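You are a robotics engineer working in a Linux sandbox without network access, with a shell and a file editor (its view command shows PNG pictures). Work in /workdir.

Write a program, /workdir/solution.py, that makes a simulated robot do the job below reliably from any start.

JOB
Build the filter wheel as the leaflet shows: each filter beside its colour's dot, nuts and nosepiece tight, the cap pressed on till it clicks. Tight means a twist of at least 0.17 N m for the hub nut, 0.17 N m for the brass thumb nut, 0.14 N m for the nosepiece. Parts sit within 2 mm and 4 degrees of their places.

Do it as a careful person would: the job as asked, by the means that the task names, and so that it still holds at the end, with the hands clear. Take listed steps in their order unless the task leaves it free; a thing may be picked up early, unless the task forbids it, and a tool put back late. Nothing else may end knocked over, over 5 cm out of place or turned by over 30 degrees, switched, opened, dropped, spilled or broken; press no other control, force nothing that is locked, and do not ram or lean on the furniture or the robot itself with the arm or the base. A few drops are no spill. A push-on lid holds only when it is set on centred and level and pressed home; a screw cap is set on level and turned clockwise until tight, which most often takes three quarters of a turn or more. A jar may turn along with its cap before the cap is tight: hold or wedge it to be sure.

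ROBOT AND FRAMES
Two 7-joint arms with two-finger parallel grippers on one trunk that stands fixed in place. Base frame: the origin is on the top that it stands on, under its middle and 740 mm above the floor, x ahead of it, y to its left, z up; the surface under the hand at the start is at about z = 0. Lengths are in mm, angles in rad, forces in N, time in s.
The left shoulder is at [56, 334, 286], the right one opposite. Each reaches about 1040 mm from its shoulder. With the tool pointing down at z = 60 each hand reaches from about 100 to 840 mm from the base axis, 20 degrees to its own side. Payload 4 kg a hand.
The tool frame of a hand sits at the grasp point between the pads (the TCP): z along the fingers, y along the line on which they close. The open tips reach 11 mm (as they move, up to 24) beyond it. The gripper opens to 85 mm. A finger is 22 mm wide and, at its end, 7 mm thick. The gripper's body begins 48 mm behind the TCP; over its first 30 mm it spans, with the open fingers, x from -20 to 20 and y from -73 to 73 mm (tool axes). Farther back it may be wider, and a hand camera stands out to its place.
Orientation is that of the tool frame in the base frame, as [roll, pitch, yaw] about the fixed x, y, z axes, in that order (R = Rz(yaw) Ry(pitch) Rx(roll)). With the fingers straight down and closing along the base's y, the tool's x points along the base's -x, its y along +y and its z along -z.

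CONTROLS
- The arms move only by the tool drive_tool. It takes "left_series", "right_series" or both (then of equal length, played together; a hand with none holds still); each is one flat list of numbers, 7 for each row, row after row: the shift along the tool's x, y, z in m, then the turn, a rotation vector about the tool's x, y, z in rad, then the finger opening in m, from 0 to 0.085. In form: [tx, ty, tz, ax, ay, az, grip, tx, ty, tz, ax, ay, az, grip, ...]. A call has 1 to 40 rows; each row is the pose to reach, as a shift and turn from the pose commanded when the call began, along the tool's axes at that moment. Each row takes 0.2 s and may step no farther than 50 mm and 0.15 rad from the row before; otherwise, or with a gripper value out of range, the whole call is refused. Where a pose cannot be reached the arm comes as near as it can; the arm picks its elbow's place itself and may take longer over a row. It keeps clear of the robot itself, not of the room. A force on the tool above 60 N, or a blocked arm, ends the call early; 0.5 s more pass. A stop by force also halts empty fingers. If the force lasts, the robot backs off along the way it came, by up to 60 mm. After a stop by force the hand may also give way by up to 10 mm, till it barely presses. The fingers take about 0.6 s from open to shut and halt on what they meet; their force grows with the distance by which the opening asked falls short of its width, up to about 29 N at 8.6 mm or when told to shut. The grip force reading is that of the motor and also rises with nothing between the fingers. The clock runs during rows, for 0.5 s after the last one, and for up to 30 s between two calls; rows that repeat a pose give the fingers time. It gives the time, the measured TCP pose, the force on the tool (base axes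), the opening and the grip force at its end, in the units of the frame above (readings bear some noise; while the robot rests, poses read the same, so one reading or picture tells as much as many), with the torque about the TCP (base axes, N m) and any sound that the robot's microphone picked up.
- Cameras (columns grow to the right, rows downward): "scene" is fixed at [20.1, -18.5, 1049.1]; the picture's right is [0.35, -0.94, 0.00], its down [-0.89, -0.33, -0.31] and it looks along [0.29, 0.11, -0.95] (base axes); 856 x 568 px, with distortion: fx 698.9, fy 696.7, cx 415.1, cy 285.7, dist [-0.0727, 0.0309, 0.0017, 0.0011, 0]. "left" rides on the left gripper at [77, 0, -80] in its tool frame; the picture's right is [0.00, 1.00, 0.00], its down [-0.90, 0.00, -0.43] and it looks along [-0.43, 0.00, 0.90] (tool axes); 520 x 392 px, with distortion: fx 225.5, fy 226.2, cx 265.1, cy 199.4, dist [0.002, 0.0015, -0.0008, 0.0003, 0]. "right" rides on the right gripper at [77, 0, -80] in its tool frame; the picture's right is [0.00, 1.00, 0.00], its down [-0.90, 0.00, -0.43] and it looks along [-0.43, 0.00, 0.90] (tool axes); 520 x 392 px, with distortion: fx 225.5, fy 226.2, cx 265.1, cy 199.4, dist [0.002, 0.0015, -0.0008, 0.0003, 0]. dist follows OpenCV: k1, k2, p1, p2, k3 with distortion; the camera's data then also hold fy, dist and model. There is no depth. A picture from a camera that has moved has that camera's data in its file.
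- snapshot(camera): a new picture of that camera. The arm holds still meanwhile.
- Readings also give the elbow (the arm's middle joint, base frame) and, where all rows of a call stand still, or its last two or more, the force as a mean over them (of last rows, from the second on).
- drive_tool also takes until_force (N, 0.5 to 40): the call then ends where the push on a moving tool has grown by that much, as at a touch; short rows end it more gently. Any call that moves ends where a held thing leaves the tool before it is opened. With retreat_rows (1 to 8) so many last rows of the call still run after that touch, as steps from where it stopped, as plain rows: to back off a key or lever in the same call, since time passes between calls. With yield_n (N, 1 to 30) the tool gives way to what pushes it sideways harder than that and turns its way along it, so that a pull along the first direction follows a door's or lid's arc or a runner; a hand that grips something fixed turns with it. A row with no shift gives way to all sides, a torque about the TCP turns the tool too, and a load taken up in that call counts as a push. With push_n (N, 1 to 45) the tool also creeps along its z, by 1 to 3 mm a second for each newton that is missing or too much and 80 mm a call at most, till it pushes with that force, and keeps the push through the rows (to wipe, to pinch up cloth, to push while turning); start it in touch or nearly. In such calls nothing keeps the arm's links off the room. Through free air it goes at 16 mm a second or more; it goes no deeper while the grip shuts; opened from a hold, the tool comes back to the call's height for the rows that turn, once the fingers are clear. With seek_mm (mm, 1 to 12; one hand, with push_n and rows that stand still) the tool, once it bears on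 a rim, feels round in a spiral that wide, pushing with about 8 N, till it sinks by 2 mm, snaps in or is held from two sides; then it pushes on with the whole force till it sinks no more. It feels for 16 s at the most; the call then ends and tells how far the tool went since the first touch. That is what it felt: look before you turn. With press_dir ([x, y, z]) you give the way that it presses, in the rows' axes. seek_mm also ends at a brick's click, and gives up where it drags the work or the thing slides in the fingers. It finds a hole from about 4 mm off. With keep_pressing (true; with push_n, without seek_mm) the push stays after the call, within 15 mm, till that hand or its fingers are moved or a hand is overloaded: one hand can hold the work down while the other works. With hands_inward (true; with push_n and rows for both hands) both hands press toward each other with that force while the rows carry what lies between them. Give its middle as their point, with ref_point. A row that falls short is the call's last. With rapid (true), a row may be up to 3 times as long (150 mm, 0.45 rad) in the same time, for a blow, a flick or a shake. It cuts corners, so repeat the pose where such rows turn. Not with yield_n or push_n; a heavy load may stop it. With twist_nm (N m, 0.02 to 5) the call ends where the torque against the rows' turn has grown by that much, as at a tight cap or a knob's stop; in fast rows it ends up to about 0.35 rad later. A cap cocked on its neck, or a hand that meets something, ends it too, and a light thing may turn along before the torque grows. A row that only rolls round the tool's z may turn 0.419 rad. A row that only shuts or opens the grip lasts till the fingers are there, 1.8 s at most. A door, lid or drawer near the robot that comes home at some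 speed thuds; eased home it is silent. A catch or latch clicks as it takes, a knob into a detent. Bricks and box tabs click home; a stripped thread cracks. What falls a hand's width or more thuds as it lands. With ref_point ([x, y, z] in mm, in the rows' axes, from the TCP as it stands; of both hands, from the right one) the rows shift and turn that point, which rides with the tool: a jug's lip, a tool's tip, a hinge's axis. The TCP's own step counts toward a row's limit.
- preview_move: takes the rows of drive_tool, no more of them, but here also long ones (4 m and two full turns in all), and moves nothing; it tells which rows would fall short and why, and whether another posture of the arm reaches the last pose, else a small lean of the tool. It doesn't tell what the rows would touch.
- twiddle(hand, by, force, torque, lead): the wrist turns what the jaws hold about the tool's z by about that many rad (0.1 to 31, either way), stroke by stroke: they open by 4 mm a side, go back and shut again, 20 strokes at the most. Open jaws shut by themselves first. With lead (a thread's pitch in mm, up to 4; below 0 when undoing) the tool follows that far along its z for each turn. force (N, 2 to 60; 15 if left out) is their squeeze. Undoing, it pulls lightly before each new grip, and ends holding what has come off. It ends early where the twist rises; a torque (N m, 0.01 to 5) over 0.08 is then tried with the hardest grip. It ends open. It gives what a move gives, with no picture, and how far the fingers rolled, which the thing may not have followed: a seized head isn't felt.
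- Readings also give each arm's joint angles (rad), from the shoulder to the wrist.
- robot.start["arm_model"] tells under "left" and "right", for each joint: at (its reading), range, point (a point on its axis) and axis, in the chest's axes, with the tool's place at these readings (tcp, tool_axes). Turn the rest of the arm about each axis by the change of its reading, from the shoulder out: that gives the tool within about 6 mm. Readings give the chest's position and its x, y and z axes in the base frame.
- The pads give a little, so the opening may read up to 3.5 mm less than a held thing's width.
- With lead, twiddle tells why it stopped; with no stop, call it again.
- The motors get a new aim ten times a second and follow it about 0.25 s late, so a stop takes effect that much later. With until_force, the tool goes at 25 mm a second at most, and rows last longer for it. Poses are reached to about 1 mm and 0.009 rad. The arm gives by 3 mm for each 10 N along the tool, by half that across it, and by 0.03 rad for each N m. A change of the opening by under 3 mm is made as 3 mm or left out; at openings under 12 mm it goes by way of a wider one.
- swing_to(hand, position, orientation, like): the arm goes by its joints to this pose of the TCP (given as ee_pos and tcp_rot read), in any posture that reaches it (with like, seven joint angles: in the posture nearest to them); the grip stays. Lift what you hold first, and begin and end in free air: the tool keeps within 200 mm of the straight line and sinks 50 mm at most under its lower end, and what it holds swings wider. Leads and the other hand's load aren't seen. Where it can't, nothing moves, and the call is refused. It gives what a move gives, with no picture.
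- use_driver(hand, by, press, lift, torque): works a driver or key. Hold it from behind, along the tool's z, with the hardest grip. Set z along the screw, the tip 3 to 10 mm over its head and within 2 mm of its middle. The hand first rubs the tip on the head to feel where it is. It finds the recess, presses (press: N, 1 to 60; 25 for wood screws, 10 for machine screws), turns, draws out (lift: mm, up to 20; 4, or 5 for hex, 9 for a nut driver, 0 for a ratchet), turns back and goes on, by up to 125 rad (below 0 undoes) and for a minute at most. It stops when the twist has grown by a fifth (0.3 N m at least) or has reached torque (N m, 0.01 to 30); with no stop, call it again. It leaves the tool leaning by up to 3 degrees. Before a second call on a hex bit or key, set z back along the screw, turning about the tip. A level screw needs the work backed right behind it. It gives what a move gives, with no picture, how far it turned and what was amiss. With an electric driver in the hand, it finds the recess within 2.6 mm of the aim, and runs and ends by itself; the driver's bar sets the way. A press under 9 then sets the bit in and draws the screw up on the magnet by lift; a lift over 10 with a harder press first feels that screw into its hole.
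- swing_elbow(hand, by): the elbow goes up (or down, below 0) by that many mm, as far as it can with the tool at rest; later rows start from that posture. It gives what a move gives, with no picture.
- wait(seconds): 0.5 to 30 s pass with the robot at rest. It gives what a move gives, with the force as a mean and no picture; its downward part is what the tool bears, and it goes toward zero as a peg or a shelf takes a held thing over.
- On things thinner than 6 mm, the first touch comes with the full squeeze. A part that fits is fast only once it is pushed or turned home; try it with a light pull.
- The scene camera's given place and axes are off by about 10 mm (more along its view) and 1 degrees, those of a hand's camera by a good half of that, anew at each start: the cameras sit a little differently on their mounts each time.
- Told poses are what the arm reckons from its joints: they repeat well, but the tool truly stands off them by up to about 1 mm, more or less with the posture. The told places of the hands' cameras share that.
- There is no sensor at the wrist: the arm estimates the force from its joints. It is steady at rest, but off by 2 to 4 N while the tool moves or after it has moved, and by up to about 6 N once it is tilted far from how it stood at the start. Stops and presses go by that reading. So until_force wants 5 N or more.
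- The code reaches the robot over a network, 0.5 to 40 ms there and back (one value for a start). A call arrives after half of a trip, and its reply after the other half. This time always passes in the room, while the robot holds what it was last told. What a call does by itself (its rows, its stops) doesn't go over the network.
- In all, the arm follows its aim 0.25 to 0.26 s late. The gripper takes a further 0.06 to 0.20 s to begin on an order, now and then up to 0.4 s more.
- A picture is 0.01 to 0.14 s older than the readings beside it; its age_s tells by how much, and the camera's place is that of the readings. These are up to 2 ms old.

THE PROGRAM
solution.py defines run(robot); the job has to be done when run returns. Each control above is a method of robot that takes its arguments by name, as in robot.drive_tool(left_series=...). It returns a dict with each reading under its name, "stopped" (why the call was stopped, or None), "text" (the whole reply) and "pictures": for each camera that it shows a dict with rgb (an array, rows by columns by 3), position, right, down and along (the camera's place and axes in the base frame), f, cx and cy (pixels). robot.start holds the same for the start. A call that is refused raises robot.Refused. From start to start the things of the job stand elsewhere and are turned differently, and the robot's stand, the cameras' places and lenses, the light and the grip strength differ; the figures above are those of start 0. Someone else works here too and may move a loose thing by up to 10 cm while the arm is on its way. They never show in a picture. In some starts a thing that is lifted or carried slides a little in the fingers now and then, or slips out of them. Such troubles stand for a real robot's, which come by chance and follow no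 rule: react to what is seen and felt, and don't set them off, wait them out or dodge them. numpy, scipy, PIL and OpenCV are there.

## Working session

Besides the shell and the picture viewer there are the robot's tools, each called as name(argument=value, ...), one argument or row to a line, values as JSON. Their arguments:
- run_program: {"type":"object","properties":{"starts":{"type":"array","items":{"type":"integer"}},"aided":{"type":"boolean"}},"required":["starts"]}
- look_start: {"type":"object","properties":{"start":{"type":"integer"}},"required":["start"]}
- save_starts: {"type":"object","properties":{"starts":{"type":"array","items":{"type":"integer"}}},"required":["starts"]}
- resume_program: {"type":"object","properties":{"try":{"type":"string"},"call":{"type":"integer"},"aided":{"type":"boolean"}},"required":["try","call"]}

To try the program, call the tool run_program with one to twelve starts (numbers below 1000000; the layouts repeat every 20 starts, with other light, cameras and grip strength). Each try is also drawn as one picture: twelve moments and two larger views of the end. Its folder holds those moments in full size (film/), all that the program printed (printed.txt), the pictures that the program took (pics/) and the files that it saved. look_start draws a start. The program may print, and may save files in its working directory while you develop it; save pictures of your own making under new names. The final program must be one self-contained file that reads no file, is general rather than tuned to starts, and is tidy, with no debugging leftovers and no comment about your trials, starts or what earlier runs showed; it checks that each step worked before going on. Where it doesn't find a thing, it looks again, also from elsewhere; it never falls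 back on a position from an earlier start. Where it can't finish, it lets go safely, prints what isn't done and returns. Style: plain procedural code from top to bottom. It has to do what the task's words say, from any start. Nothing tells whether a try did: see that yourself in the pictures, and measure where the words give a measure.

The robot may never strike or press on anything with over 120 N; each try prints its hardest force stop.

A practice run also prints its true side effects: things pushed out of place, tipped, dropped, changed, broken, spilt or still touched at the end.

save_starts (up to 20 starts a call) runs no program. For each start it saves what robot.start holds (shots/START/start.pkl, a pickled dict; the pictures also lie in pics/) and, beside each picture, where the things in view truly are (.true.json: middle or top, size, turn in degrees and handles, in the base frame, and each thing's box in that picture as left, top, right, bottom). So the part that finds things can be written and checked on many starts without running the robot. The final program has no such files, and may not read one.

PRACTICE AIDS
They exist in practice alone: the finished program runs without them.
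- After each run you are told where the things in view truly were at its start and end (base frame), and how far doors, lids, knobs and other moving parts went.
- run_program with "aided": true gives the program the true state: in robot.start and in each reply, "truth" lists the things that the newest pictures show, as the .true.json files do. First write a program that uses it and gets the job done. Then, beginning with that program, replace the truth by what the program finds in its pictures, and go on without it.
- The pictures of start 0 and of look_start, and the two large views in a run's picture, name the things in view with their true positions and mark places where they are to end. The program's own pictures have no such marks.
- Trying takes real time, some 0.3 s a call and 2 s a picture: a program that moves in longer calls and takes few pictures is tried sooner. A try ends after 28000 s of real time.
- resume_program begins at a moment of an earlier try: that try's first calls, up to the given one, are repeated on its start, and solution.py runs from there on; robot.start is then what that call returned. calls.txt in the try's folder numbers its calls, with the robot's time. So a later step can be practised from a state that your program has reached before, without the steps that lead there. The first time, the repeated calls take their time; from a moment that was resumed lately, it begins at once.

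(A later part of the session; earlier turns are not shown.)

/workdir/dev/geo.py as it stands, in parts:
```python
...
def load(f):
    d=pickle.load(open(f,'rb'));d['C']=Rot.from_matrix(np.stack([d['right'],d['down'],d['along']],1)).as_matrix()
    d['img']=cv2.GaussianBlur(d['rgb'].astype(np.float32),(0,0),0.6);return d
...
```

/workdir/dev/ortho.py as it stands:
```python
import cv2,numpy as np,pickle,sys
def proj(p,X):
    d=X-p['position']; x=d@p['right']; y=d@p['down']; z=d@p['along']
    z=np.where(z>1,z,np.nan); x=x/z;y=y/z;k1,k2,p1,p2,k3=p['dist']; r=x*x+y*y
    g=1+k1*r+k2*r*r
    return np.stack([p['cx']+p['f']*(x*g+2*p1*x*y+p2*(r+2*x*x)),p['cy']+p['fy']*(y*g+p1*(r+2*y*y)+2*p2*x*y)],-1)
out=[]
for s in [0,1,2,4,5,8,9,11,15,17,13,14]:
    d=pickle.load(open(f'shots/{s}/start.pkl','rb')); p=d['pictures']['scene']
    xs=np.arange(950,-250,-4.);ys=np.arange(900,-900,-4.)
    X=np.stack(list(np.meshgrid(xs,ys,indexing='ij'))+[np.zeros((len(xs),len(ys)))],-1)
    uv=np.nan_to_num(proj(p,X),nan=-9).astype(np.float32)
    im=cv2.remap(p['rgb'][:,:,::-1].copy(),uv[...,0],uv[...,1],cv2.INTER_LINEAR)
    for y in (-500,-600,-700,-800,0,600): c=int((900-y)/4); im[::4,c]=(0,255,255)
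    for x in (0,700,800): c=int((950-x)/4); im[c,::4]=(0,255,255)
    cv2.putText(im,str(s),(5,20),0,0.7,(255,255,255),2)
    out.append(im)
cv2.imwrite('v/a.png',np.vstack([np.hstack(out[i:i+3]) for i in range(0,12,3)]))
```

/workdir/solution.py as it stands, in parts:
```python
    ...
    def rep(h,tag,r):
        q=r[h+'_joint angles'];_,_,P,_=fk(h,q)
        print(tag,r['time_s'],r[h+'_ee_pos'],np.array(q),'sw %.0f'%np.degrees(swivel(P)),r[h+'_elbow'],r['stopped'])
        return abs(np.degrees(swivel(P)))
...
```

View /workdir/v/a.png

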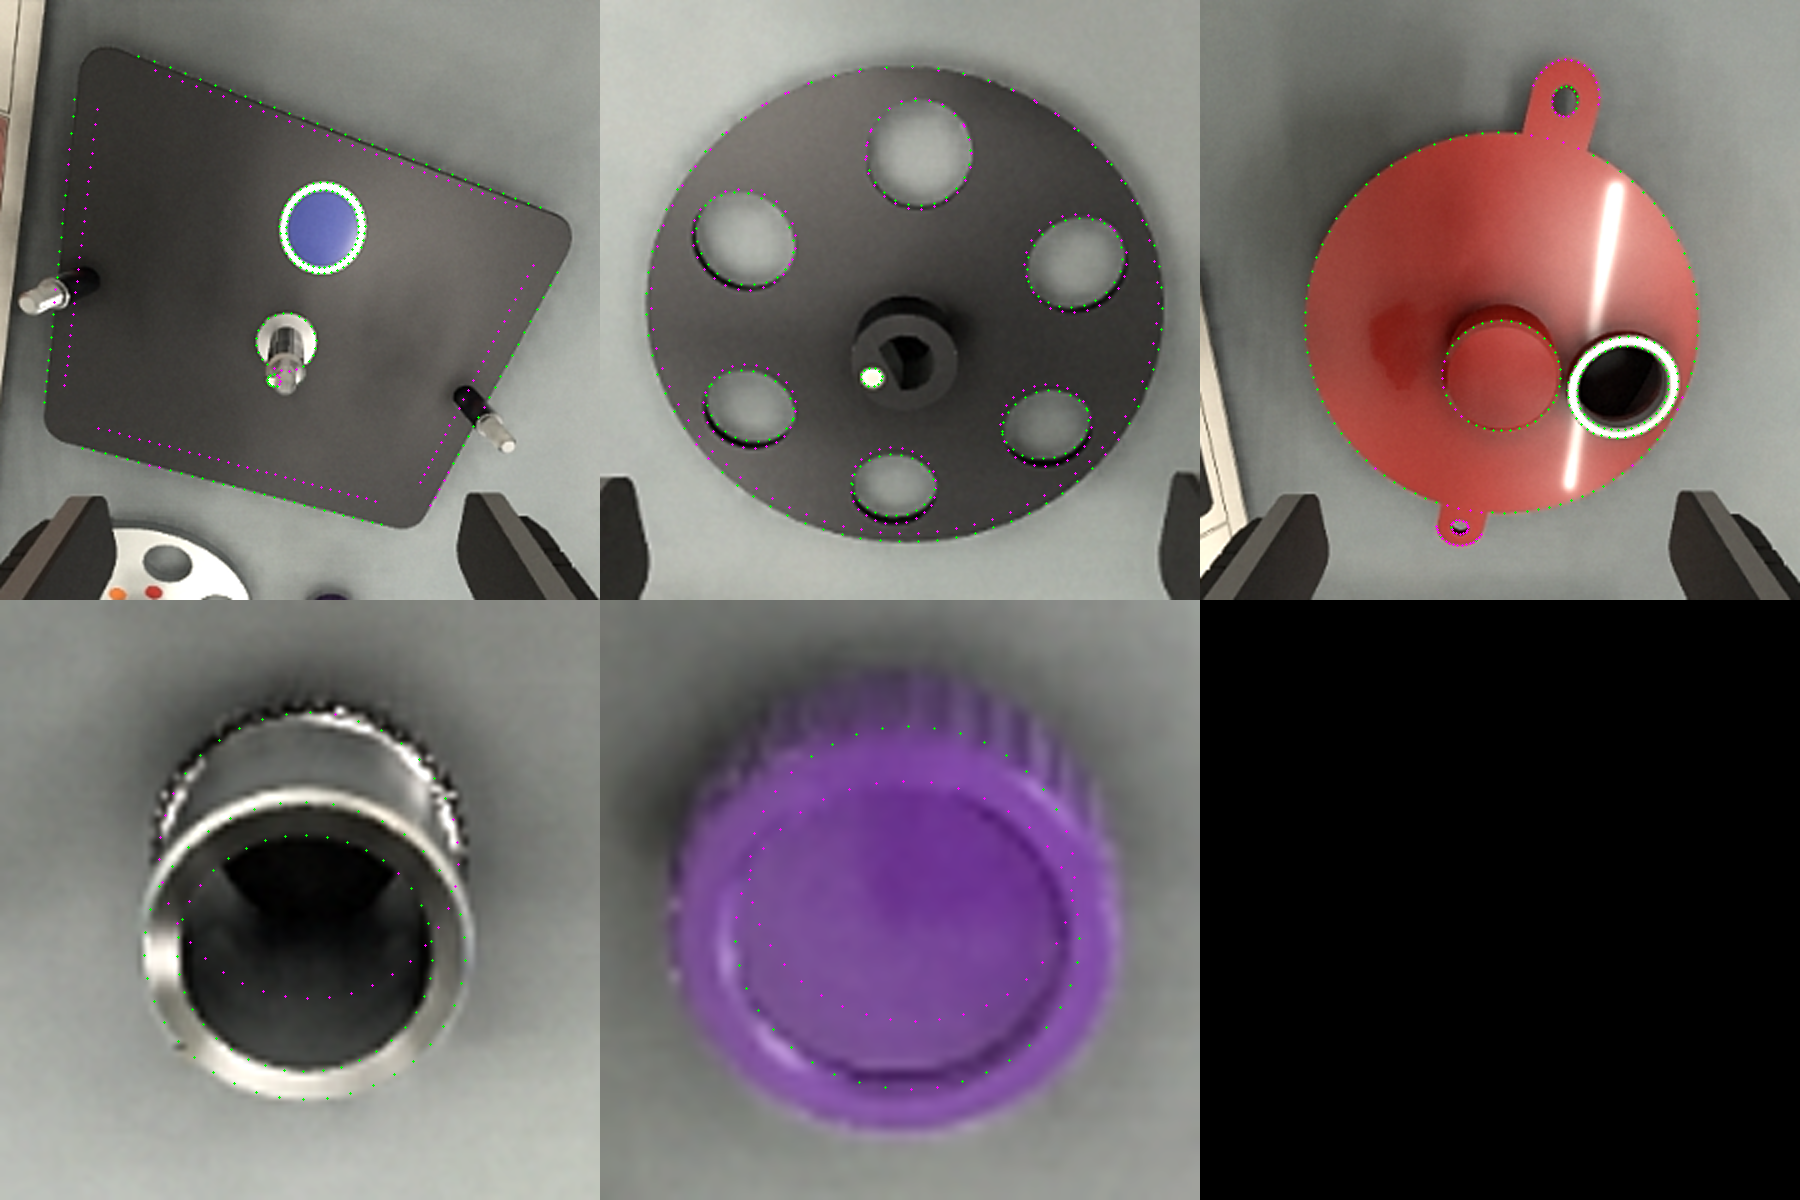

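```bash
cd /workdir; cat > dev/t3.py <<'EOF'
import cv2,numpy as np,pickle,json
exec(open('dev/ortho.py').read().split('out=[]')[0])
out=[]
for s in [6,7,10,19]:
    p=pickle.load(open(f'shots/{s}/start.pkl','rb'))['pictures']['scene']
    xs=np.arange(150,-150,-1.);zs=np.arange(350,-30,-1.)
    Z,X=np.meshgrid(zs,xs,indexing='ij')
    uv=np.nan_to_num(proj(p,np.stack([X,0*X+25,Z],-1)),nan=-9).astype(np.float32)
    im=cv2.remap(p['rgb'][:,:,::-1].copy(),uv[...,0],uv[...,1],cv2.INTER_LINEAR);im[::50,::3]=(0,255,255);im[::3,::50]=(0,255,255);out.append(im)
o2=[]
for s in [0,3,4,17]:
    p=pickle.load(open(f'shots/{s}/start.pkl','rb'))['pictures']['scene']
    X,Y=np.meshgrid(np.arange(200,-100,-1.),np.arange(150,-150,-1.),indexing='ij')
    uv=np.nan_to_num(proj(p,np.stack([X,Y,0*X+130],-1)),nan=-9).astype(np.float32)
    im=cv2.remap(p['rgb'][:,:,::-1].copy(),uv[...,0],uv[...,1],cv2.INTER_LINEAR);im[::50,::3]=(0,255,255);im[::3,::50]=(0,255,255);o2.append(im)
cv2.imwrite('v/a.png',np.vstack([np.hstack(out),np.hstack(o2)]))
EOF
python3 dev/t3.py
```

```text
(no output)
```

View /workdir/v/a.png

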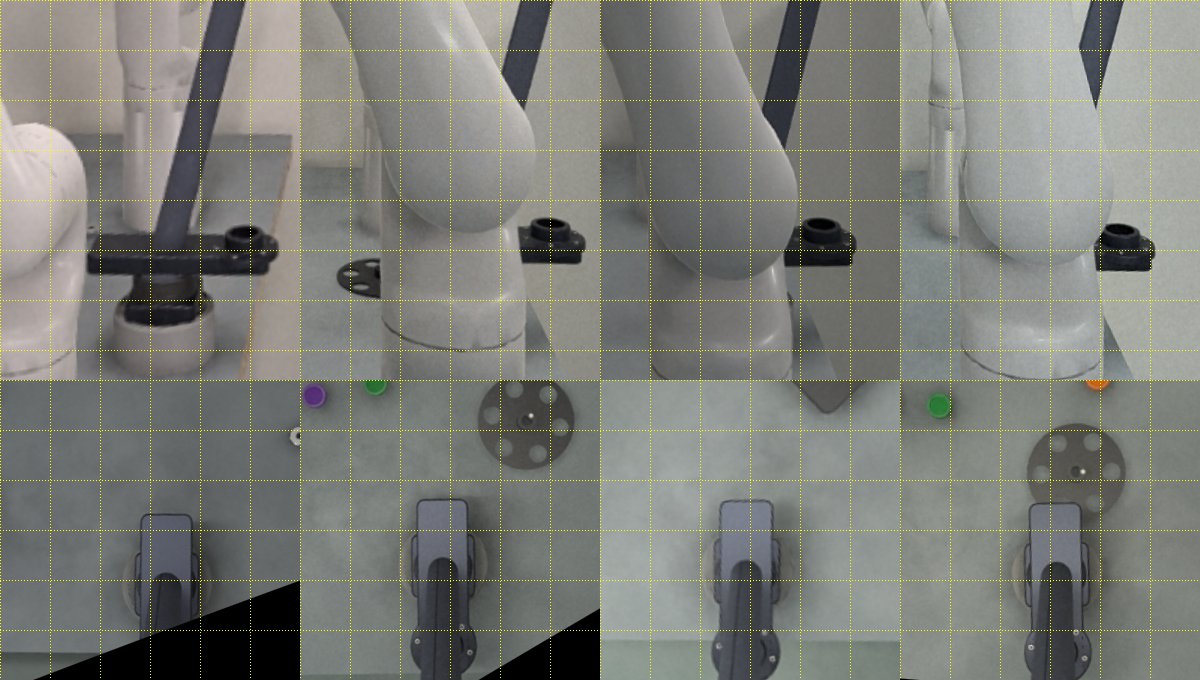

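```bash
cd /workdir; cat > dev/t4.py <<'EOF'
import cv2,numpy as np,pickle,json,collections
np.set_printoptions(precision=2,suppress=True,linewidth=160)
exec(open('dev/ortho.py').read().split('out=[]')[0])
tiles=collections.defaultdict(list);st=collections.defaultdict(list)
for s in range(20):
    d=pickle.load(open(f'shots/{s}/start.pkl','rb'))
    for c in ['left','right']:
        p=d['pictures'][c];im=p['rgb'].astype(np.float32);tab=np.median(im[:180].reshape(-1,3),0)
        g=im.mean(2);nz=np.median(np.abs(g-cv2.blur(g,(3,3)))[:180])*1.5*110/tab.mean()
        if c=='left':print(s,tab,round(nz,2),end=' | ')
        else: print(tab,round(nz,2))
        im=im*110/tab
        for t in json.load(open(f'shots/{s}/pics/000_{c}.true.json'))['things']:
            n=t['name'];b=t['box']
            if n in('filter wheel leaflet','drive base','filter carousel','red wheel cover','black keeper plate') or b[1]<5 or b[0]<5 or b[2]>515 or b[3]>235:continue
            u,v=np.meshgrid(np.arange(-30,30,.6),np.arange(30,-30,-.6))
            X=np.stack([t['centre'][0]+u,t['centre'][1]+v,u*0+t['foot_top_z'][1]],-1)
            uv=proj(p,X).astype(np.float32);r=cv2.remap(im,uv[...,0],uv[...,1],cv2.INTER_CUBIC)
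            tiles[n].append(np.clip(r[:,:,::-1],0,255).astype(np.uint8))
            px=r[np.hypot(u,v)<20];ch=np.stack([px[:,0]-(px[:,1]+px[:,2])/2,.866*(px[:,1]-px[:,2])],1);m=np.hypot(*ch.T);k=m>np.percentile(m,80)
            a=ch[k].mean(0);st[n].append([np.degrees(np.arctan2(a[1],a[0])),np.hypot(*a),np.hypot(*a)/px[k].max(1).mean(),px[k].max(1).mean()])
for n,v in st.items(): print(n,len(v),np.min(v,0),np.median(v,0),np.max(v,0))
rows=[]
for n in tiles:
    L=(tiles[n]*9)[:16] if n not in('hub nut',) else (tiles[n]*9)[:16];rows.append(np.hstack(L))
cv2.imwrite('v/a.png',np.vstack(rows))
EOF
python3 dev/t4.py
```

```text
0 [106. 118. 130.] 0.78 | Traceback (most recent call last):
  File "/workdir/dev/t4.py", line 14, in <module>
    n=t['name'];b=t['box']
                  ~^^^^^^^
KeyError: 'box'
```

View /workdir/v/a.png

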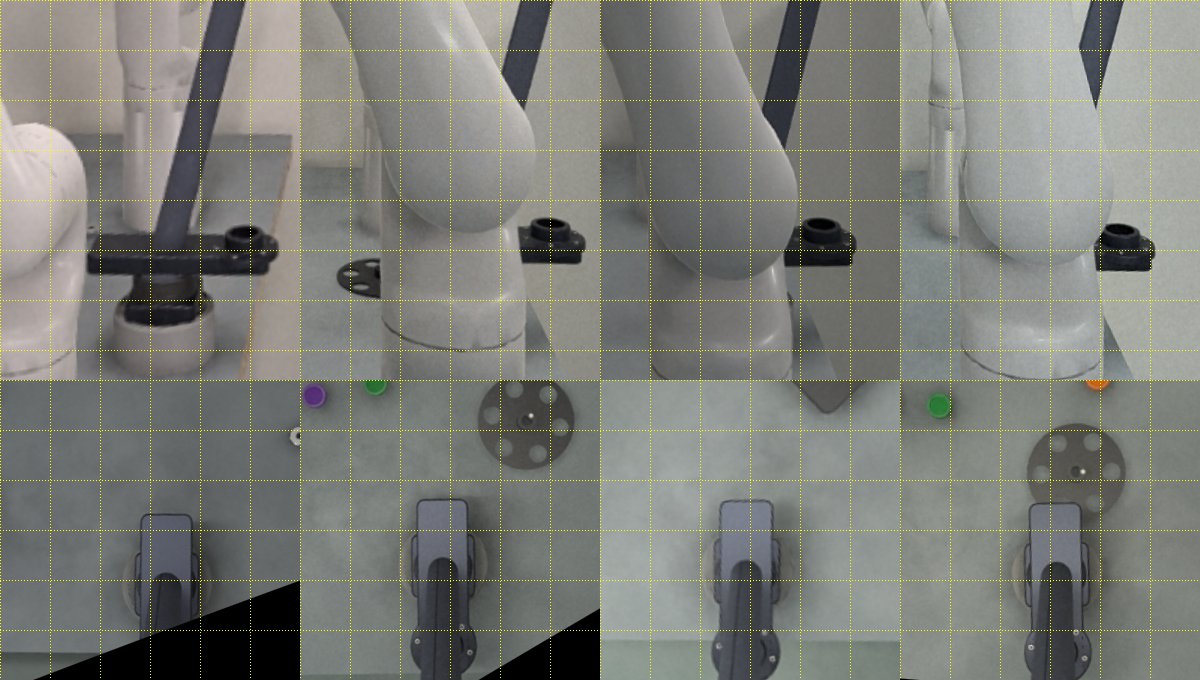

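```bash
cd /workdir; sed -i "s/b=t\['box'\]/b=t.get('box',[0,0,0,0])/" dev/t4.py; python3 dev/t4.py
```

```text
0 [106. 118. 130.] 0.78 | [106. 105. 105.] 0.99
1 [135. 134. 133.] 0.68 | [122. 120. 116.] 0.56
2 [112. 110. 106.] 0.78 | [121. 119. 113.] 0.93
3 [ 96. 100.  98.] 1.93 | [106. 112. 109.] 0.78
4 [118. 126. 124.] 1.44 | [131. 138. 135.] 0.54
5 [124. 132. 131.] 0.66 | [136. 145. 142.] 0.61
6 [118. 126. 131.] 0.54 | [111. 119. 126.] 0.72
7 [153. 158. 156.] 1.14 | [127. 126. 121.] 0.49
8 [120. 125. 119.] 0.65 | [116. 119. 114.] 1.21
9 [116. 118. 123.] 0.54 | [107. 110. 112.] 0.84
10 [88. 89. 85.] 1.05 | [93. 90. 87.] 0.68
11 [120. 123. 121.] 0.65 | [110. 106. 100.] 0.64
12 [101. 106. 105.] 0.71 | [113. 116. 115.] 1.71
13 [ 94. 102. 103.] 0.8 | [ 97. 103. 106.] 1.5
14 [104. 108. 102.] 0.76 | [92. 90. 83.] 2.01
15 [87. 91. 92.] 1.15 | [90. 91. 90.] 1.96
16 [ 99. 102. 101.] 1.7 | [93. 93. 91.] 0.73
17 [104. 110. 110.] 0.79 | [121. 120. 113.] 1.09
18 [143. 149. 152.] 0.87 | [122. 129. 134.] 1.38
19 [144. 149. 149.] 0.79 | [152. 159. 161.] 0.54
orange filter 17 [ 18.38  54.02   0.31 172.26] [ 23.1  137.4    0.74 192.83] [ 25.69 165.48   0.78 220.07]
yellow filter 11 [ 45.37 114.67   0.68 166.44] [ 46.57 141.48   0.77 187.65] [ 47.81 159.14   0.81 201.  ]
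blue filter 5 [-138.38   83.01    0.64  130.53] [-137.75   88.88    0.64  136.71] [-137.5    99.9     0.67  150.56]
purple filter 11 [-88.86  49.67   0.35 114.68] [-85.75  59.27   0.48 125.76] [-84.32  65.8    0.55 146.42]
brass thumb nut 29 [ 38.17  28.43   0.2  110.7 ] [ 40.74  76.33   0.57 144.74] [ 54.17 113.85   0.61 275.3 ]
nosepiece 18 [-168.76    0.49    0.01   73.13] [ 23.34   3.29   0.03 112.92] [ 47.41   9.98   0.07 153.17]
yellow dust cap 19 [ 46.23 122.28   0.7  159.37] [ 47.68 147.63   0.75 198.45] [ 48.73 160.93   0.77 212.51]
hub nut 7 [-85.53   1.64   0.01 112.23] [ 29.89   6.67   0.04 126.91] [ 67.83  17.06   0.07 242.86]
green filter 5 [121.03  36.27   0.28 103.2 ] [123.58  43.48   0.34 126.07] [129.    58.7    0.57 131.02]
red filter 3 [  2.36 108.78   0.7  144.2 ] [  2.51 111.71   0.73 148.84] [  2.53 113.06   0.77 161.79]
```

View /workdir/v/a.png

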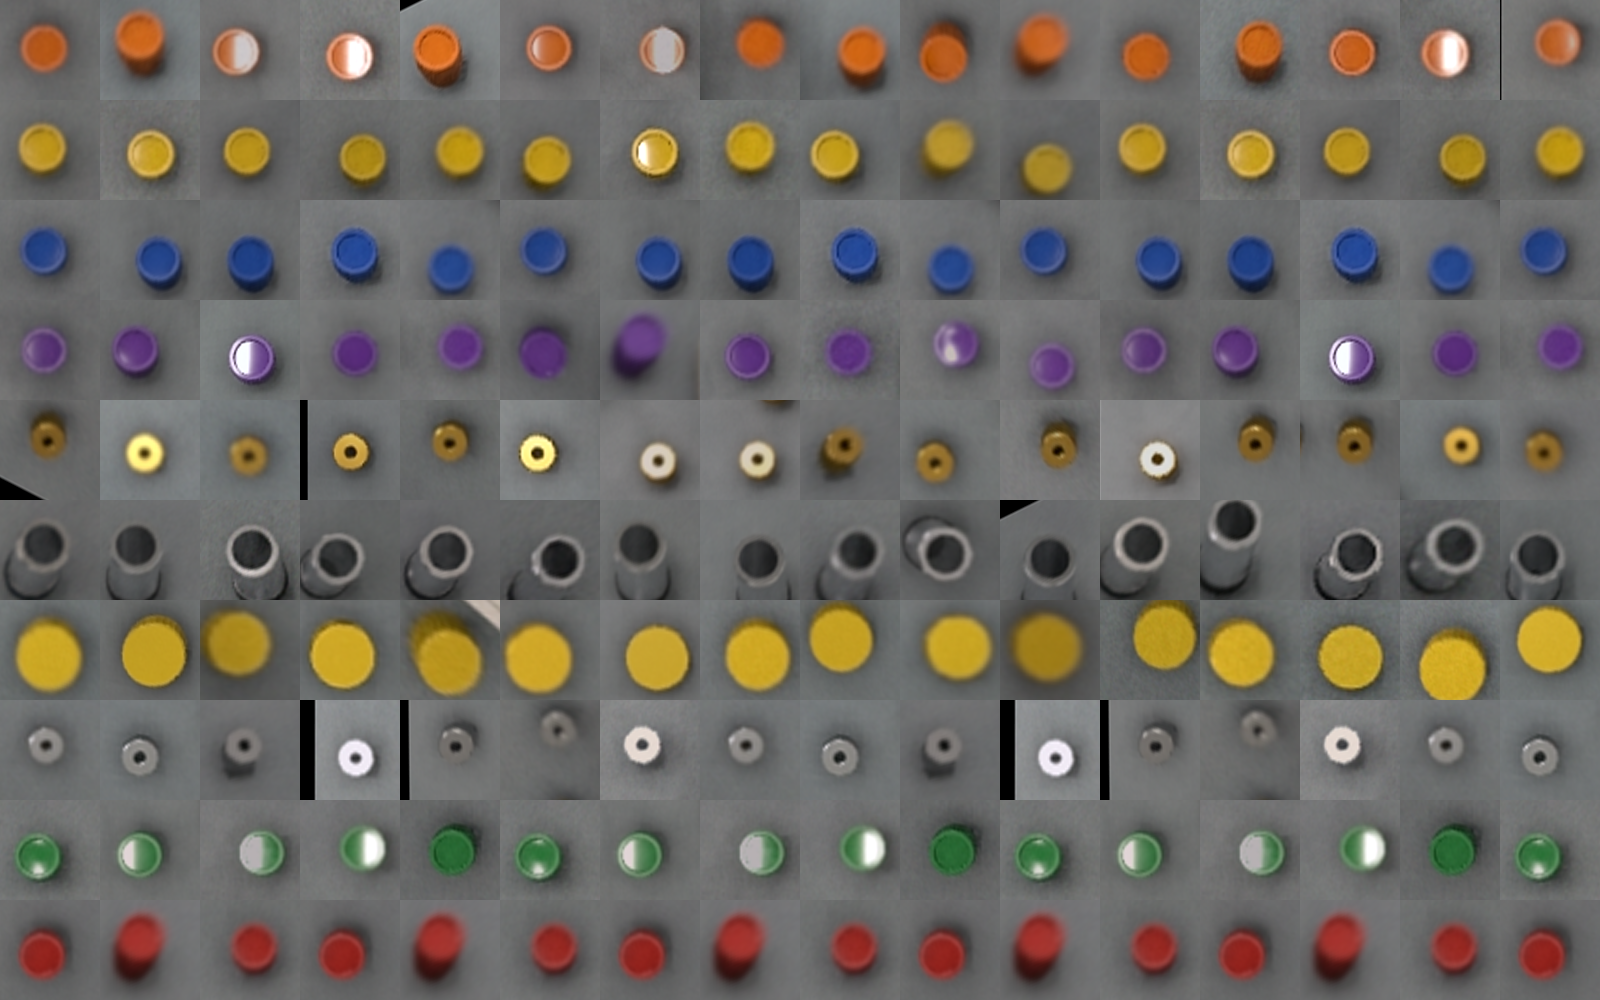

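```bash
mkdir -p /workdir/src && cd /workdir && cat > src/10_head.py <<'EOF'
"""Builds the filter wheel with two arms and their hand cameras.

Lengths are in mm, angles in rad. A pose is a 4 x 4 matrix in the base frame. A part's own
frame has its origin in the middle of its foot; the keyed parts have the shaft's flat towards +y.
"""
import cv2
import numpy as np
from scipy.spatial.transform import Rotation

# ---------------------------------------------------------------- the robot

HANDS = ("left", "right")
SIDE = {"left": 1, "right": -1}
SHOULDER = {hand: np.array([60.0, 335.0 * SIDE[hand], 286.0]) for hand in HANDS}
UPPER_ARM, FOREARM, WRIST_TO_TCP = 421.0, 314.0, 309.0
# The robot's columns and mast as upright cylinders: x, y, radius, bottom, top.
ROBOT_BULK = np.array([(60, 332, 52, 0, 350), (60, -332, 52, 0, 350), (0, 0, 53, 0, 75),
                       (44, 0, 38, 75, 108), (0, 0, 32, 75, 200), (-40, 0, 32, 200, 330),
                       (-75, 0, 32, 330, 480)], float)

# ---------------------------------------------------------------- the parts

FILTERS = {"red filter": -90, "orange filter": -30, "yellow filter": 30,
           "green filter": 90, "blue filter": 150, "purple filter": 210}
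HUE = {"red filter": 2.5, "orange filter": 23, "yellow filter": 47, "green filter": 123,
       "blue filter": -138, "purple filter": -86, "cap": 47, "thumb nut": 40, "cover": 3}
# Each part as upright cylinders in its own frame: x, y, radius, top.
BULK = {
    "base": [(x, 0, 68, 18) for x in (-14, 14)] + [(x, y, 30, 18) for x in (-56, 56) for y in (-42, 42)]
    + [(x, 0, 7, 61) for x in (-72, 0, 72)],
    "carousel": [(0, 0, 58, 6), (0, 0, 11, 18)],
    "keeper": [(0, 0, 56, 3), (0, 0, 11, 13)],
    "cover": [(0, 0, 63, 28), (0, 0, 17, 48.5), (0, -40, 18, 33.5), (72, 0, 9, 28), (-72, 0, 9, 28)],
    "hub nut": [(0, 0, 11, 11)],
    "thumb nut": [(0, 0, 11, 12)],
    "nosepiece": [(0, 0, 18, 12), (0, 0, 15.5, 40)],
    "cap": [(0, 0, 19, 14)],
    **{name: [(0, 0, 14, 16.5)] for name in FILTERS},
}
# Where the fingers take a part: its width there, and the height of their tips over its foot.
GRIP = {"carousel": (22, 7.5), "keeper": (22, 4), "cover": (34, 35), "hub nut": (22, 2),
        "thumb nut": (22, 2.5), "nosepiece": (30, 25), "cap": (38, 3),
        **{name: (28, 6.5) for name in FILTERS}}

# ---------------------------------------------------------------- what the program knows

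readings = {}                                     # the robot's newest readings
opening = {hand: 85.0 for hand in HANDS}          # the opening asked of each gripper
mount = {hand: np.eye(4) for hand in HANDS}       # how each camera sits off its told place
balance = {}                                      # the gains that make the table grey, by camera
held = {hand: None for hand in HANDS}             # (name, pose in the tool frame)
things = []                                       # the parts on the table: name, pose, score
fitted = []                                       # the parts on the base: (name, pose on the base)


# ---------------------------------------------------------------- geometry

def wrap(angle):
    return (angle + np.pi) % (2 * np.pi) - np.pi


def frame(position=(0, 0, 0), turn=(0, 0, 0)):
    pose = np.eye(4)
    pose[:3, :3] = cv2.Rodrigues(np.array(turn, float))[0]
    pose[:3, 3] = position
    return pose


def upright(x, y, z=0.0, yaw=0.0):
    return frame((x, y, z), (0, 0, yaw))


def shifted(pose, shift):
    return frame(shift) @ pose


def apply(pose, points):
    return points @ pose[:3, :3].T + pose[:3, 3]


def heading(pose):
    return np.arctan2(pose[1, 0], pose[0, 0])


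def turn_of(pose):
    return Rotation.from_matrix(pose[:3, :3]).as_rotvec()


def apart(one, other):
    return np.linalg.norm(one[:2, 3] - other[:2, 3])


def tool_down(position, yaw, lean=0.0):
    """The tool with its fingers down and its camera towards yaw; the wrist leans that way too."""
    return frame(position, (0, 0, yaw)) @ frame(turn=(0, lean, 0)) @ np.diag([1.0, -1, -1, 1])


def tip_reach(width):
    """How far the finger tips stand beyond the TCP at this opening."""
    return np.sqrt(57.5 ** 2 - (width / 2 - 5.5) ** 2) - 33


EOF
cat > src/20_plan.py <<'EOF'
# ---------------------------------------------------------------- reach and clearance

def arm_shape(hand, pose):
    """The elbow-up joint angles for a tool pose (roughly), and how far the wrist is from the shoulder."""
    wrist = pose[:3, 3] - WRIST_TO_TCP * pose[:3, 2] - SHOULDER[hand]
    span, bearing = np.linalg.norm(wrist), np.arctan2(wrist[1], wrist[0])
    side = np.clip(span, 110, 730)
    bend = np.pi - np.arccos((UPPER_ARM ** 2 + FOREARM ** 2 - side ** 2) / (2 * UPPER_ARM * FOREARM))
    lift = np.arccos(wrist[2] / span) - np.arccos((UPPER_ARM ** 2 + side ** 2 - FOREARM ** 2) / (2 * UPPER_ARM * side))
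    forearm = [np.sin(lift + bend) * np.cos(bearing), np.sin(lift + bend) * np.sin(bearing), np.cos(lift + bend)]
    flex = np.arccos(np.clip(pose[:3, 2] @ forearm, -1, 1))
    return np.array([-SIDE[hand] * bearing, lift, 0, bend, 0, flex, -SIDE[hand] * twist(hand, pose)]), span


def twist(hand, pose):
    """How far the wrist is rolled from its middle, where the camera faces away from the shoulder."""
    wrist = pose[:3, 3] - WRIST_TO_TCP * pose[:3, 2] - SHOULDER[hand]
    return wrap(heading(pose) - np.arctan2(wrist[1], wrist[0]))


def in_reach(hand, pose, spare=0.0):
    joints, span = arm_shape(hand, pose)
    return 252 + spare < span < 705 - spare and joints[5] < 1.95 and abs(joints[6]) < 2.75


def hand_balls(width):
    """The gripper, its camera and the wrist as balls in the tool frame: x, y, z, radius."""
    tip, half = tip_reach(width), width / 2
    balls = [(0, 0, -80, 40), (0, 0, -130, 46), (0, 0, -190, 46), (0, 0, -250, 46), (0, 0, -309, 52),
             (80, 0, -84, 25), (48, 0, -92, 18), (50, 22, -168, 36), (50, -22, -168, 36)]
    for sign in (1, -1):
        balls += [(x, sign * (half + 3.5), tip - back, 5.5) for x in (-6, 6) for back in (5.5, 16, 27)]
        balls += [(0, sign * (half + 12), tip - 45, 16), (0, sign * (0.45 * half + 35), -48, 20)]
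    return np.array(balls, float)


def part_balls(name, grasp):
    """The lower rim of a held part as balls in the tool frame."""
    angles = np.arange(12) * np.pi / 6
    rims = [np.stack([x + (radius - 3) * np.cos(angles), y + (radius - 3) * np.sin(angles), 3 + 0 * angles], 1)
            for x, y, radius, _ in BULK[name]]
    centres = apply(grasp, np.vstack(rims))
    return np.c_[centres, np.full(len(centres), 3.0)]


def bulk_of(name, pose):
    bulk = np.array(BULK[name], float)
    feet = apply(pose, np.c_[bulk[:, :2], np.zeros(len(bulk))])
    return np.c_[feet[:, :2], bulk[:, 2], feet[:, 2], feet[:, 2] + bulk[:, 3]]


def obstacles(but=None):
    """All that stands on the table, as upright cylinders."""
    bulk = [ROBOT_BULK]
    for thing in things:
        if thing is not but:
            bulk.append(bulk_of(thing["name"], thing["pose"]))
            if thing["name"] == "base":
                bulk += [bulk_of(name, thing["pose"] @ place) for name, place in fitted]
    return np.vstack(bulk)


def clearance(poses, balls, bulk):
    """The least gap between the balls, carried through the poses, and the cylinders."""
    centres = np.vstack([apply(pose, balls[:, :3]) for pose in poses])[:, None]
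    across = np.linalg.norm(centres[..., :2] - bulk[:, :2], axis=2) - bulk[:, 2]
    along = np.maximum(bulk[:, 3] - centres[..., 2], centres[..., 2] - bulk[:, 4])
    gaps = np.hypot(np.maximum(across, 0), np.maximum(along, 0)) + np.minimum(np.maximum(across, along), 0)
    return (gaps.min(1) - np.tile(balls[:, 3], len(poses))).min()


def trespass(pose):
    """How far the hand reaches into the room's edge: the wall on the right, the leaflet leaning at the back."""
    balls = hand_balls(50)
    centres, radii = apply(pose, balls[:, :3]), balls[:, 3]
    wall = radii - centres[:, 1] - 500
    leaflet = np.minimum(centres[:, 0] + radii - 0.7 * centres[:, 2] - 460, 330 + radii - np.abs(centres[:, 1]))
    return max(wall.max(), leaflet.max(), 0)


def sweep(hand, start, end):
    """Poses from start to end, round the shoulder, with the wrist rolling through its middle."""
    ends = []
    for pose in (start, end):
        out = pose[:2, 3] - SHOULDER[hand][:2]
        bearing = np.arctan2(out[1], out[0])
        yaw = bearing + wrap(heading(pose) - twist(hand, pose) - bearing) + twist(hand, pose)
        lean = turn_of(np.linalg.inv(tool_down((0, 0, 0), yaw)) @ pose)
        ends.append(np.r_[np.linalg.norm(out), bearing, pose[2, 3], yaw, lean])
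    change = ends[1] - ends[0]
    length = np.linalg.norm([change[0], change[1] * max(ends[0][0], ends[1][0]), change[2]])
    count = int(np.ceil(max(length / 32, (abs(change[3]) + np.linalg.norm(change[4:])) / 0.12, 1)))
    poses = []
    for step in range(1, count + 1):
        radius, bearing, z, yaw, *lean = ends[0] + change * step / count
        x, y = SHOULDER[hand][:2] + radius * np.array([np.cos(bearing), np.sin(bearing)])
        poses.append(tool_down((x, y, z), yaw) @ frame(turn=lean))
    return poses


def line(start, end, step=32.0):
    """Poses on the straight way from start to end."""
    shift, turn = end[:3, 3] - start[:3, 3], turn_of(np.linalg.inv(start) @ end)
    count = int(np.ceil(max(np.linalg.norm(shift) / step, np.linalg.norm(turn) / 0.12, 1)))
    return [shifted(start, shift * k / count) @ frame(turn=turn * k / count) for k in range(1, count + 1)]


def route(hand, start, goal):
    """A way over the top of all parts; near the mast and the columns it comes in from the front."""
    balls = hand_balls(opening[hand])
    if held[hand]:
        balls = np.vstack([balls, part_balls(*held[hand])])
    bulk = obstacles()
    ceiling = max([61.0] + list(bulk[len(ROBOT_BULK):, 4])) + 12
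    overs = []
    for pose in (start, goal):
        lowest = (apply(pose, balls[:, :3])[:, 2] - balls[:, 3]).min()
        rise = max(ceiling - lowest, 0)
        overs.append([shifted(pose, (0, 0, rise)), shifted(pose, (0.7 * rise, 0, rise)),
                      shifted(pose, (max(240 - pose[0, 3], 0), 0, rise))])
    best = None
    for leave, arrive in sorted(np.ndindex(3, 3), key=sum):
        first, last = overs[0][leave], overs[1][arrive]
        up = line(start, overs[0][min(leave, 1)]) + (line(overs[0][1], first) if leave == 2 else [])
        down = (line(last, overs[1][1]) if arrive == 2 else []) + line(overs[1][min(arrive, 1)], goal)
        way = up + sweep(hand, first, last) + down
        gap = min(clearance(way, balls, ROBOT_BULK), 20)
        if leave or arrive:
            gap = min(gap, 20 + clearance(way, balls, bulk)) - 1
        gap -= 50 * (not all(in_reach(hand, pose, -6) for pose in way))
        if best is None or gap > best[0]:
            best = gap, way
        if gap >= 19:
            break
    return best[1]


EOF
cat > src/30_move.py <<'EOF'
# ---------------------------------------------------------------- moving

def note(reply):
    readings.update(reply)
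    return reply


def tool(hand):
    pose = frame(readings[hand + "_ee_pos"])
    pose[:3, :3] = Rotation.from_euler("xyz", readings[hand + "_tcp_rot"]).as_matrix()
    return pose


def rows(hand, poses):
    back = np.linalg.inv(tool(hand))
    series = []
    for pose in poses:
        step = back @ pose
        series += [*(step[:3, 3] / 1000), *turn_of(step), opening[hand] / 1000]
    return {hand + "_series": [float(value) for value in series]}


def drive(robot, hand, poses, **options):
    """Plays the poses; tells whether the call ran to its end."""
    return not note(robot.drive_tool(**rows(hand, poses), **options))["stopped"]


def straight(robot, hand, goal, step=32.0, **options):
    return drive(robot, hand, line(tool(hand), goal, step), **options)


def set_fingers(robot, hand, width):
    opening[hand] = float(np.clip(width, 0, 85))
    drive(robot, hand, [tool(hand)] * 2)


def raise_elbow(robot, hand):
    """Rolling the wrist lets the elbow wander sideways; this brings it back over the arm's line."""
    pose = tool(hand)
    out = (pose[:3, 3] - WRIST_TO_TCP * pose[:3, 2] - SHOULDER[hand])[:2]
    elbow = (np.array(readings[hand + "_elbow"]) - SHOULDER[hand])[:2]
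    if abs(out[0] * elbow[1] - out[1] * elbow[0]) > 70 * np.linalg.norm(out):
        note(robot.swing_elbow(hand=hand, by=150))


def swing(robot, hand, goal):
    """Goes to the goal by the joints, into the elbow-up posture."""
    try:
        note(robot.swing_to(hand=hand, position=goal[:3, 3].tolist(), like=arm_shape(hand, goal)[0].tolist(),
                            orientation=Rotation.from_matrix(goal[:3, :3]).as_euler("xyz").tolist()))
    except robot.Refused:
        return False
    return is_at(hand, goal)


def is_at(hand, goal):
    error = np.linalg.inv(tool(hand)) @ goal
    return np.linalg.norm(error[:3, 3]) < 5 and np.linalg.norm(turn_of(error)) < 0.04


def travel(robot, hand, goal):
    """Takes the hand over the parts to the goal; tells whether it got there."""
    for _ in range(2):
        start = tool(hand)
        way = [pose for before, pose in zip([start] + (way := route(hand, start, goal)), way)
               if not np.allclose(before, pose, atol=1e-3)] + [goal]
        while way:
            rolled = np.cumsum([abs(wrap(heading(b) - heading(a))) for a, b in zip([tool(hand)] + way, way)])
            count = min(int((rolled < 1.7).sum()) + 2, 38)
            leg, way = way[:count], way[count:]
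            if not drive(robot, hand, leg) or not is_at(hand, leg[-1]):
                break
            raise_elbow(robot, hand)
        else:
            return True
        if tool(hand)[2, 3] > 90:
            swing(robot, hand, tool(hand))
    return False


def park(robot, hand):
    """Takes a hand to its own side, out of the other's way."""
    rest = tool_down((300, 480, 170), 0.4) if hand == "left" else tool_down((340, -410, 170), 0.0)
    return is_at(hand, rest) or travel(robot, hand, rest)


EOF
cat > dev/rec.py <<'EOF'


# ======== development wrapper (not part of the final program) ========
import pickle as _pk, time as _tm, traceback as _tb
_run = run
_log = []
class _Rec:
    def __init__(s, r): s.r = r; s.start = r.start; s.Refused = r.Refused; s._keep('start', {}, r.start)
    def _keep(s, n, kw, rep):
        d = dict(rep)
        d['pictures'] = {c: {**p, 'rgb': cv2.imencode('.png', p['rgb'])[1]} for c, p in rep.get('pictures', {}).items()}
        _log.append((n, kw, d))
    def __getattr__(s, n):
        def f(**kw):
            try: rep = getattr(s.r, n)(**kw)
            except s.Refused as e:
                print('   REFUSED', n, e); _log.append((n, kw, 'refused ' + str(e))); raise
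            s._keep(n, kw, rep)
            t = [l for l in rep['text'].split('\n') if not l.startswith(('left_', 'right_', 'chest', 'time_s', 'left joints', 'right joints', 'truth'))]
            if (t or rep['stopped']) and n not in ('snapshot',) and not (n == 'swing_elbow' and not rep['stopped']): print('   #%d %s t=%s' % (len(_log) - 1, n, rep.get('time_s')), ' | '.join(t)[:400])
            return rep
        return f
def dbg(*a):
    print('[%d]' % (len(_log) - 1), *[np.round(x, 2) if isinstance(x, (np.ndarray, float)) else x for x in a])
def run(robot):
    np.set_printoptions(precision=2, suppress=True, linewidth=170)
    t0 = _tm.process_time()
    try: _run(_Rec(robot))
    finally:
        _pk.dump(_log, open('log.pkl', 'wb')); print('cpu', round(_tm.process_time() - t0, 1))
EOF
cat > dev/e6.py <<'EOF'
NAMES={'drive base':'base','filter carousel':'carousel','black keeper plate':'keeper','red wheel cover':'cover','brass thumb nut':'thumb nut','yellow dust cap':'cap'}
def run(robot):
    note(robot.start)
    base=[t for t in robot.start['truth'] if t['name']=='drive base'][0]
    for hand in HANDS:
        dbg(hand,swing(robot,hand,tool_down((330,380*SIDE[hand],200),0)))
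    for hand in HANDS:
        s=SIDE[hand]
        for y in (380,240,100,-40):
            ok=travel(robot,hand,tool_down((330,y*s,200),-s*np.pi/2))
            if not ok: dbg('fail',hand,y)
            note(robot.snapshot(camera=hand))
        c=np.array(base['centre'][:2]);out=c-SHOULDER[hand][:2];az=np.arctan2(out[1],out[0])
        for roll,back,z in ((-1.5,10,100),(0,60,100),(0,0,190),(1.5,10,100)):
            T=tool_down((c[0],c[1],z),az+roll*s)@frame((-back,0,0))
            if not in_reach(hand,T): dbg('no reach',hand,roll)
            ok=travel(robot,hand,T)
            if not ok: dbg('fail',hand,roll)
            note(robot.snapshot(camera=hand))
        dbg(park(robot,hand),readings[hand+'_joint angles'])
EOF
cat src/10_head.py src/20_plan.py src/30_move.py dev/e6.py dev/rec.py > solution.py
```

```text
(no output)
```

run_program(
  starts=[25,31,22,34],
  aided=true,
)

```text
start 25: the program crashed; ended at 0 s after 0 calls; force stops 0; side effects: none; picture: runs/007_start25/film.png
truly, at the start (base frame, mm): drive base middle [217.0, -100.0, 31.0], turned -114.0 degrees; filter carousel middle [449.0, 51.0, 9.0], turned 169.0 degrees; red filter middle [222.0, 94.0, 8.0], turned 72.0 degrees; orange filter middle [277.0, 53.0, 8.0], turned -166.0 degrees; yellow filter middle [291.0, 107.0, 8.0], turned 139.0 degrees; green filter middle [349.0, 21.0, 8.0], turned 72.0 degrees; blue filter middle [141.0, 242.0, 8.0], turned -5.0 degrees; purple filter middle [263.0, 181.0, 8.0], turned -18.0 degrees; black keeper plate middle [209.0, -283.0, 7.0], turned 100.0 degrees; red wheel cover middle [431.0, -179.0, 24.0], turned 139.0 degrees; hub nut middle [320.0, -384.0, 6.0], turned 105.0 degrees; brass thumb nut middle [448.0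, -331.0, 6.0], turned 134.0 degrees; brass thumb nut middle [382.0, -360.0, 6.0], turned -104.0 degrees; nosepiece middle [480.0, 171.0, 20.0], turned 118.0 degrees; yellow dust cap middle [549.0, -396.0, 7.0], turned -121.0 degrees; filter wheel leaflet middle [655.0, -112.0, 133.0], turned -90.0 degrees
truly, at the end (base frame, mm): drive base middle [217.0, -100.0, 31.0], turned -114.0 degrees; filter carousel middle [449.0, 51.0, 9.0], turned 169.0 degrees; red filter middle [222.0, 94.0, 8.0], turned 72.0 degrees; orange filter middle [277.0, 53.0, 8.0], turned -166.0 degrees; yellow filter middle [291.0, 107.0, 8.0], turned 139.0 degrees; green filter middle [349.0, 21.0, 8.0], turned 72.0 degrees; blue filter middle [141.0, 242.0, 8.0], turned -5.0 degrees; purple filter middle [263.0, 181.0, 8.0], turned -18.0 degrees; black keeper plate middle [209.0, -283.0, 7.0], turned 100.0 degrees; red wheel cover middle [431.0, -179.0, 24.0], turned 139.0 degrees; hub nut middle [320.0, -384.0, 6.0], turned 105.0 degrees; brass thumb nut middle [448.0, -331.0, 6.0], turned 134.0 degrees; brass thumb nut middle [382.0, -360.0, 6.0], turned -104.0 degrees; nosepiece middle [480.0, 171.0, 20.0], turned 118.0 degrees; yellow dust cap middle [549.0, -396.0, 7.0], turned -121.0 degrees; filter wheel leaflet middle [655.0, -112.0, 133.0], turned -90.0 degrees
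Traceback (most recent call last):
  File "solution.py", line 304
    way = [pose for before, pose in zip([start] + (way := route(hand, start, goal)), way)
                                                   ^^^^^^^^^^^^^^^^^^^^^^^^^^^^^^^
SyntaxError: assignment expression cannot be used in a comprehension iterable expression

start 31: the program crashed; ended at 0 s after 0 calls; force stops 0; side effects: none; picture: runs/007_start31/film.png
truly, at the start (base frame, mm): drive base middle [223.0, 115.0, 31.0], turned 164.0 degrees; filter carousel middle [486.0, 530.0, 9.0], turned 7.0 degrees; red filter middle [451.0, 336.0, 8.0], turned -11.0 degrees; orange filter middle [458.0, 215.0, 8.0], turned 31.0 degrees; yellow filter middle [258.0, 327.0, 8.0], turned -135.0 degrees; green filter middle [261.0, 264.0, 8.0], turned -115.0 degrees; blue filter middle [318.0, 318.0, 8.0], turned -8.0 degrees; purple filter middle [520.0, 301.0, 8.0], turned 21.0 degrees; black keeper plate middle [308.0, -82.0, 7.0], turned -119.0 degrees; red wheel cover middle [471.0, 44.0, 24.0], turned 93.0 degrees; brass thumb nut middle [287.0, -252.0, 6.0], turned -166.0 degrees; brass thumb nut middle [424.0, -332.0, 6.0], turned -86.0 degrees; nosepiece middle [570.0, 388.0, 20.0], turned 131.0 degrees; yellow dust cap middle [450.0, -161.0, 7.0], turned 99.0 degrees; filter wheel leaflet middle [659.0, 100.0, 133.0], turned -90.0 degrees
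truly, at the end (base frame, mm): drive base middle [223.0, 115.0, 31.0], turned 164.0 degrees; filter carousel middle [486.0, 530.0, 9.0], turned 7.0 degrees; red filter middle [451.0, 336.0, 8.0], turned -11.0 degrees; orange filter middle [458.0, 215.0, 8.0], turned 31.0 degrees; yellow filter middle [258.0, 327.0, 8.0], turned -135.0 degrees; green filter middle [261.0, 264.0, 8.0], turned -115.0 degrees; blue filter middle [318.0, 318.0, 8.0], turned -8.0 degrees; purple filter middle [520.0, 301.0, 8.0], turned 21.0 degrees; black keeper plate middle [308.0, -82.0, 7.0], turned -119.0 degrees; red wheel cover middle [471.0, 44.0, 24.0], turned 93.0 degrees; brass thumb nut middle [287.0, -252.0, 6.0], turned -166.0 degrees; brass thumb nut middle [424.0, -332.0, 6.0], turned -86.0 degrees; nosepiece middle [570.0, 388.0, 20.0], turned 131.0 degrees; yellow dust cap middle [450.0, -161.0, 7.0], turned 99.0 degrees; filter wheel leaflet middle [659.0, 100.0, 133.0], turned -90.0 degrees
Traceback (most recent call last):
  File "solution.py", line 304
    way = [pose for before, pose in zip([start] + (way := route(hand, start, goal)), way)
                                                   ^^^^^^^^^^^^^^^^^^^^^^^^^^^^^^^
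SyntaxError: assignment expression cannot be used in a comprehension iterable expression

start 22: the program crashed; ended at 0 s after 0 calls; force stops 0; side effects: none; picture: runs/007_start22/film.png
truly, at the start (base frame, mm): drive base middle [410.0, 36.0, 31.0], turned 3.0 degrees; filter carousel middle [429.0, 207.0, 9.0], turned -5.0 degrees; red filter middle [120.0, 139.0, 8.0], turned -117.0 degrees; orange filter middle [162.0, 1.0, 8.0], turned -85.0 degrees; yellow filter middle [182.0, 225.0, 8.0], turned -5.0 degrees; green filter middle [218.0, 142.0, 8.0], turned -82.0 degrees; blue filter middle [264.0, 261.0, 8.0], turned -154.0 degrees; purple filter middle [334.0, 175.0, 8.0], turned -92.0 degrees; black keeper plate middle [205.0, -180.0, 7.0], turned 43.0 degrees; red wheel cover middle [404.0, -190.0, 24.0], turned -99.0 degrees; hub nut middle [320.0, -353.0, 6.0], turned -109.0 degrees; brass thumb nut middle [178.0, -290.0, 6.0], turned 73.0 degrees; brass thumb nut middle [228.0, -469.0, 6.0], turned -98.0 degrees; nosepiece middle [407.0, 377.0, 20.0], turned 150.0 degrees; yellow dust cap middle [502.0, -352.0, 7.0], turned 71.0 degrees; filter wheel leaflet middle [609.0, 0.0, 133.0], turned -90.0 degrees
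truly, at the end (base frame, mm): drive base middle [410.0, 36.0, 31.0], turned 3.0 degrees; filter carousel middle [429.0, 207.0, 9.0], turned -5.0 degrees; red filter middle [120.0, 139.0, 8.0], turned -117.0 degrees; orange filter middle [162.0, 1.0, 8.0], turned -85.0 degrees; yellow filter middle [182.0, 225.0, 8.0], turned -5.0 degrees; green filter middle [218.0, 142.0, 8.0], turned -82.0 degrees; blue filter middle [264.0, 261.0, 8.0], turned -154.0 degrees; purple filter middle [334.0, 175.0, 8.0], turned -92.0 degrees; black keeper plate middle [205.0, -180.0, 7.0], turned 43.0 degrees; red wheel cover middle [404.0, -190.0, 24.0], turned -99.0 degrees; hub nut middle [320.0, -353.0, 6.0], turned -109.0 degrees; brass thumb nut middle [178.0, -290.0, 6.0], turned 73.0 degrees; brass thumb nut middle [228.0, -469.0, 6.0], turned -98.0 degrees; nosepiece middle [407.0, 377.0, 20.0], turned 150.0 degrees; yellow dust cap middle [502.0, -352.0, 7.0], turned 71.0 degrees; filter wheel leaflet middle [609.0, 0.0, 133.0], turned -90.0 degrees
Traceback (most recent call last):
  File "solution.py", line 304
    way = [pose for before, pose in zip([start] + (way := route(hand, start, goal)), way)
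                                                   ^^^^^^^^^^^^^^^^^^^^^^^^^^^^^^^
SyntaxError: assignment expression cannot be used in a comprehension iterable expression

start 34: the program crashed; ended at 0 s after 0 calls; force stops 0; side effects: none; picture: runs/007_start34/film.png
truly, at the start (base frame, mm): drive base middle [272.0, -86.0, 31.0], turned 47.0 degrees; filter carousel middle [444.0, 155.0, 9.0], turned -86.0 degrees; red filter middle [309.0, 116.0, 8.0], turned 167.0 degrees; orange filter middle [260.0, 110.0, 8.0], turned -14.0 degrees; yellow filter middle [402.0, 407.0, 8.0], turned 4.0 degrees; green filter middle [185.0, 200.0, 8.0], turned -39.0 degrees; blue filter middle [361.0, 296.0, 8.0], turned 47.0 degrees; purple filter middle [247.0, 166.0, 8.0], turned 104.0 degrees; black keeper plate middle [414.0, -477.0, 7.0], turned 177.0 degrees; red wheel cover middle [462.0, -220.0, 24.0], turned -93.0 degrees; hub nut middle [272.0, -239.0, 6.0], turned -117.0 degrees; brass thumb nut middle [313.0, -291.0, 6.0], turned 75.0 degrees; brass thumb nut middle [215.0, -417.0, 6.0], turned -154.0 degrees; nosepiece middle [567.0, 337.0, 20.0], turned 136.0 degrees; yellow dust cap middle [475.0, -370.0, 7.0], turned -99.0 degrees; filter wheel leaflet middle [654.0, 15.0, 133.0], turned -89.0 degrees
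truly, at the end (base frame, mm): drive base middle [272.0, -86.0, 31.0], turned 47.0 degrees; filter carousel middle [444.0, 155.0, 9.0], turned -86.0 degrees; red filter middle [309.0, 116.0, 8.0], turned 167.0 degrees; orange filter middle [260.0, 110.0, 8.0], turned -14.0 degrees; yellow filter middle [402.0, 407.0, 8.0], turned 4.0 degrees; green filter middle [185.0, 200.0, 8.0], turned -39.0 degrees; blue filter middle [361.0, 296.0, 8.0], turned 47.0 degrees; purple filter middle [247.0, 166.0, 8.0], turned 104.0 degrees; black keeper plate middle [414.0, -477.0, 7.0], turned 177.0 degrees; red wheel cover middle [462.0, -220.0, 24.0], turned -93.0 degrees; hub nut middle [272.0, -239.0, 6.0], turned -117.0 degrees; brass thumb nut middle [313.0, -291.0, 6.0], turned 75.0 degrees; brass thumb nut middle [215.0, -417.0, 6.0], turned -154.0 degrees; nosepiece middle [567.0, 337.0, 20.0], turned 136.0 degrees; yellow dust cap middle [475.0, -370.0, 7.0], turned -99.0 degrees; filter wheel leaflet middle [654.0, 15.0, 133.0], turned -89.0 degrees
Traceback (most recent call last):
  File "solution.py", line 304
    way = [pose for before, pose in zip([start] + (way := route(hand, start, goal)), way)
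                                                   ^^^^^^^^^^^^^^^^^^^^^^^^^^^^^^^
SyntaxError: assignment expression cannot be used in a comprehension iterable expression
```

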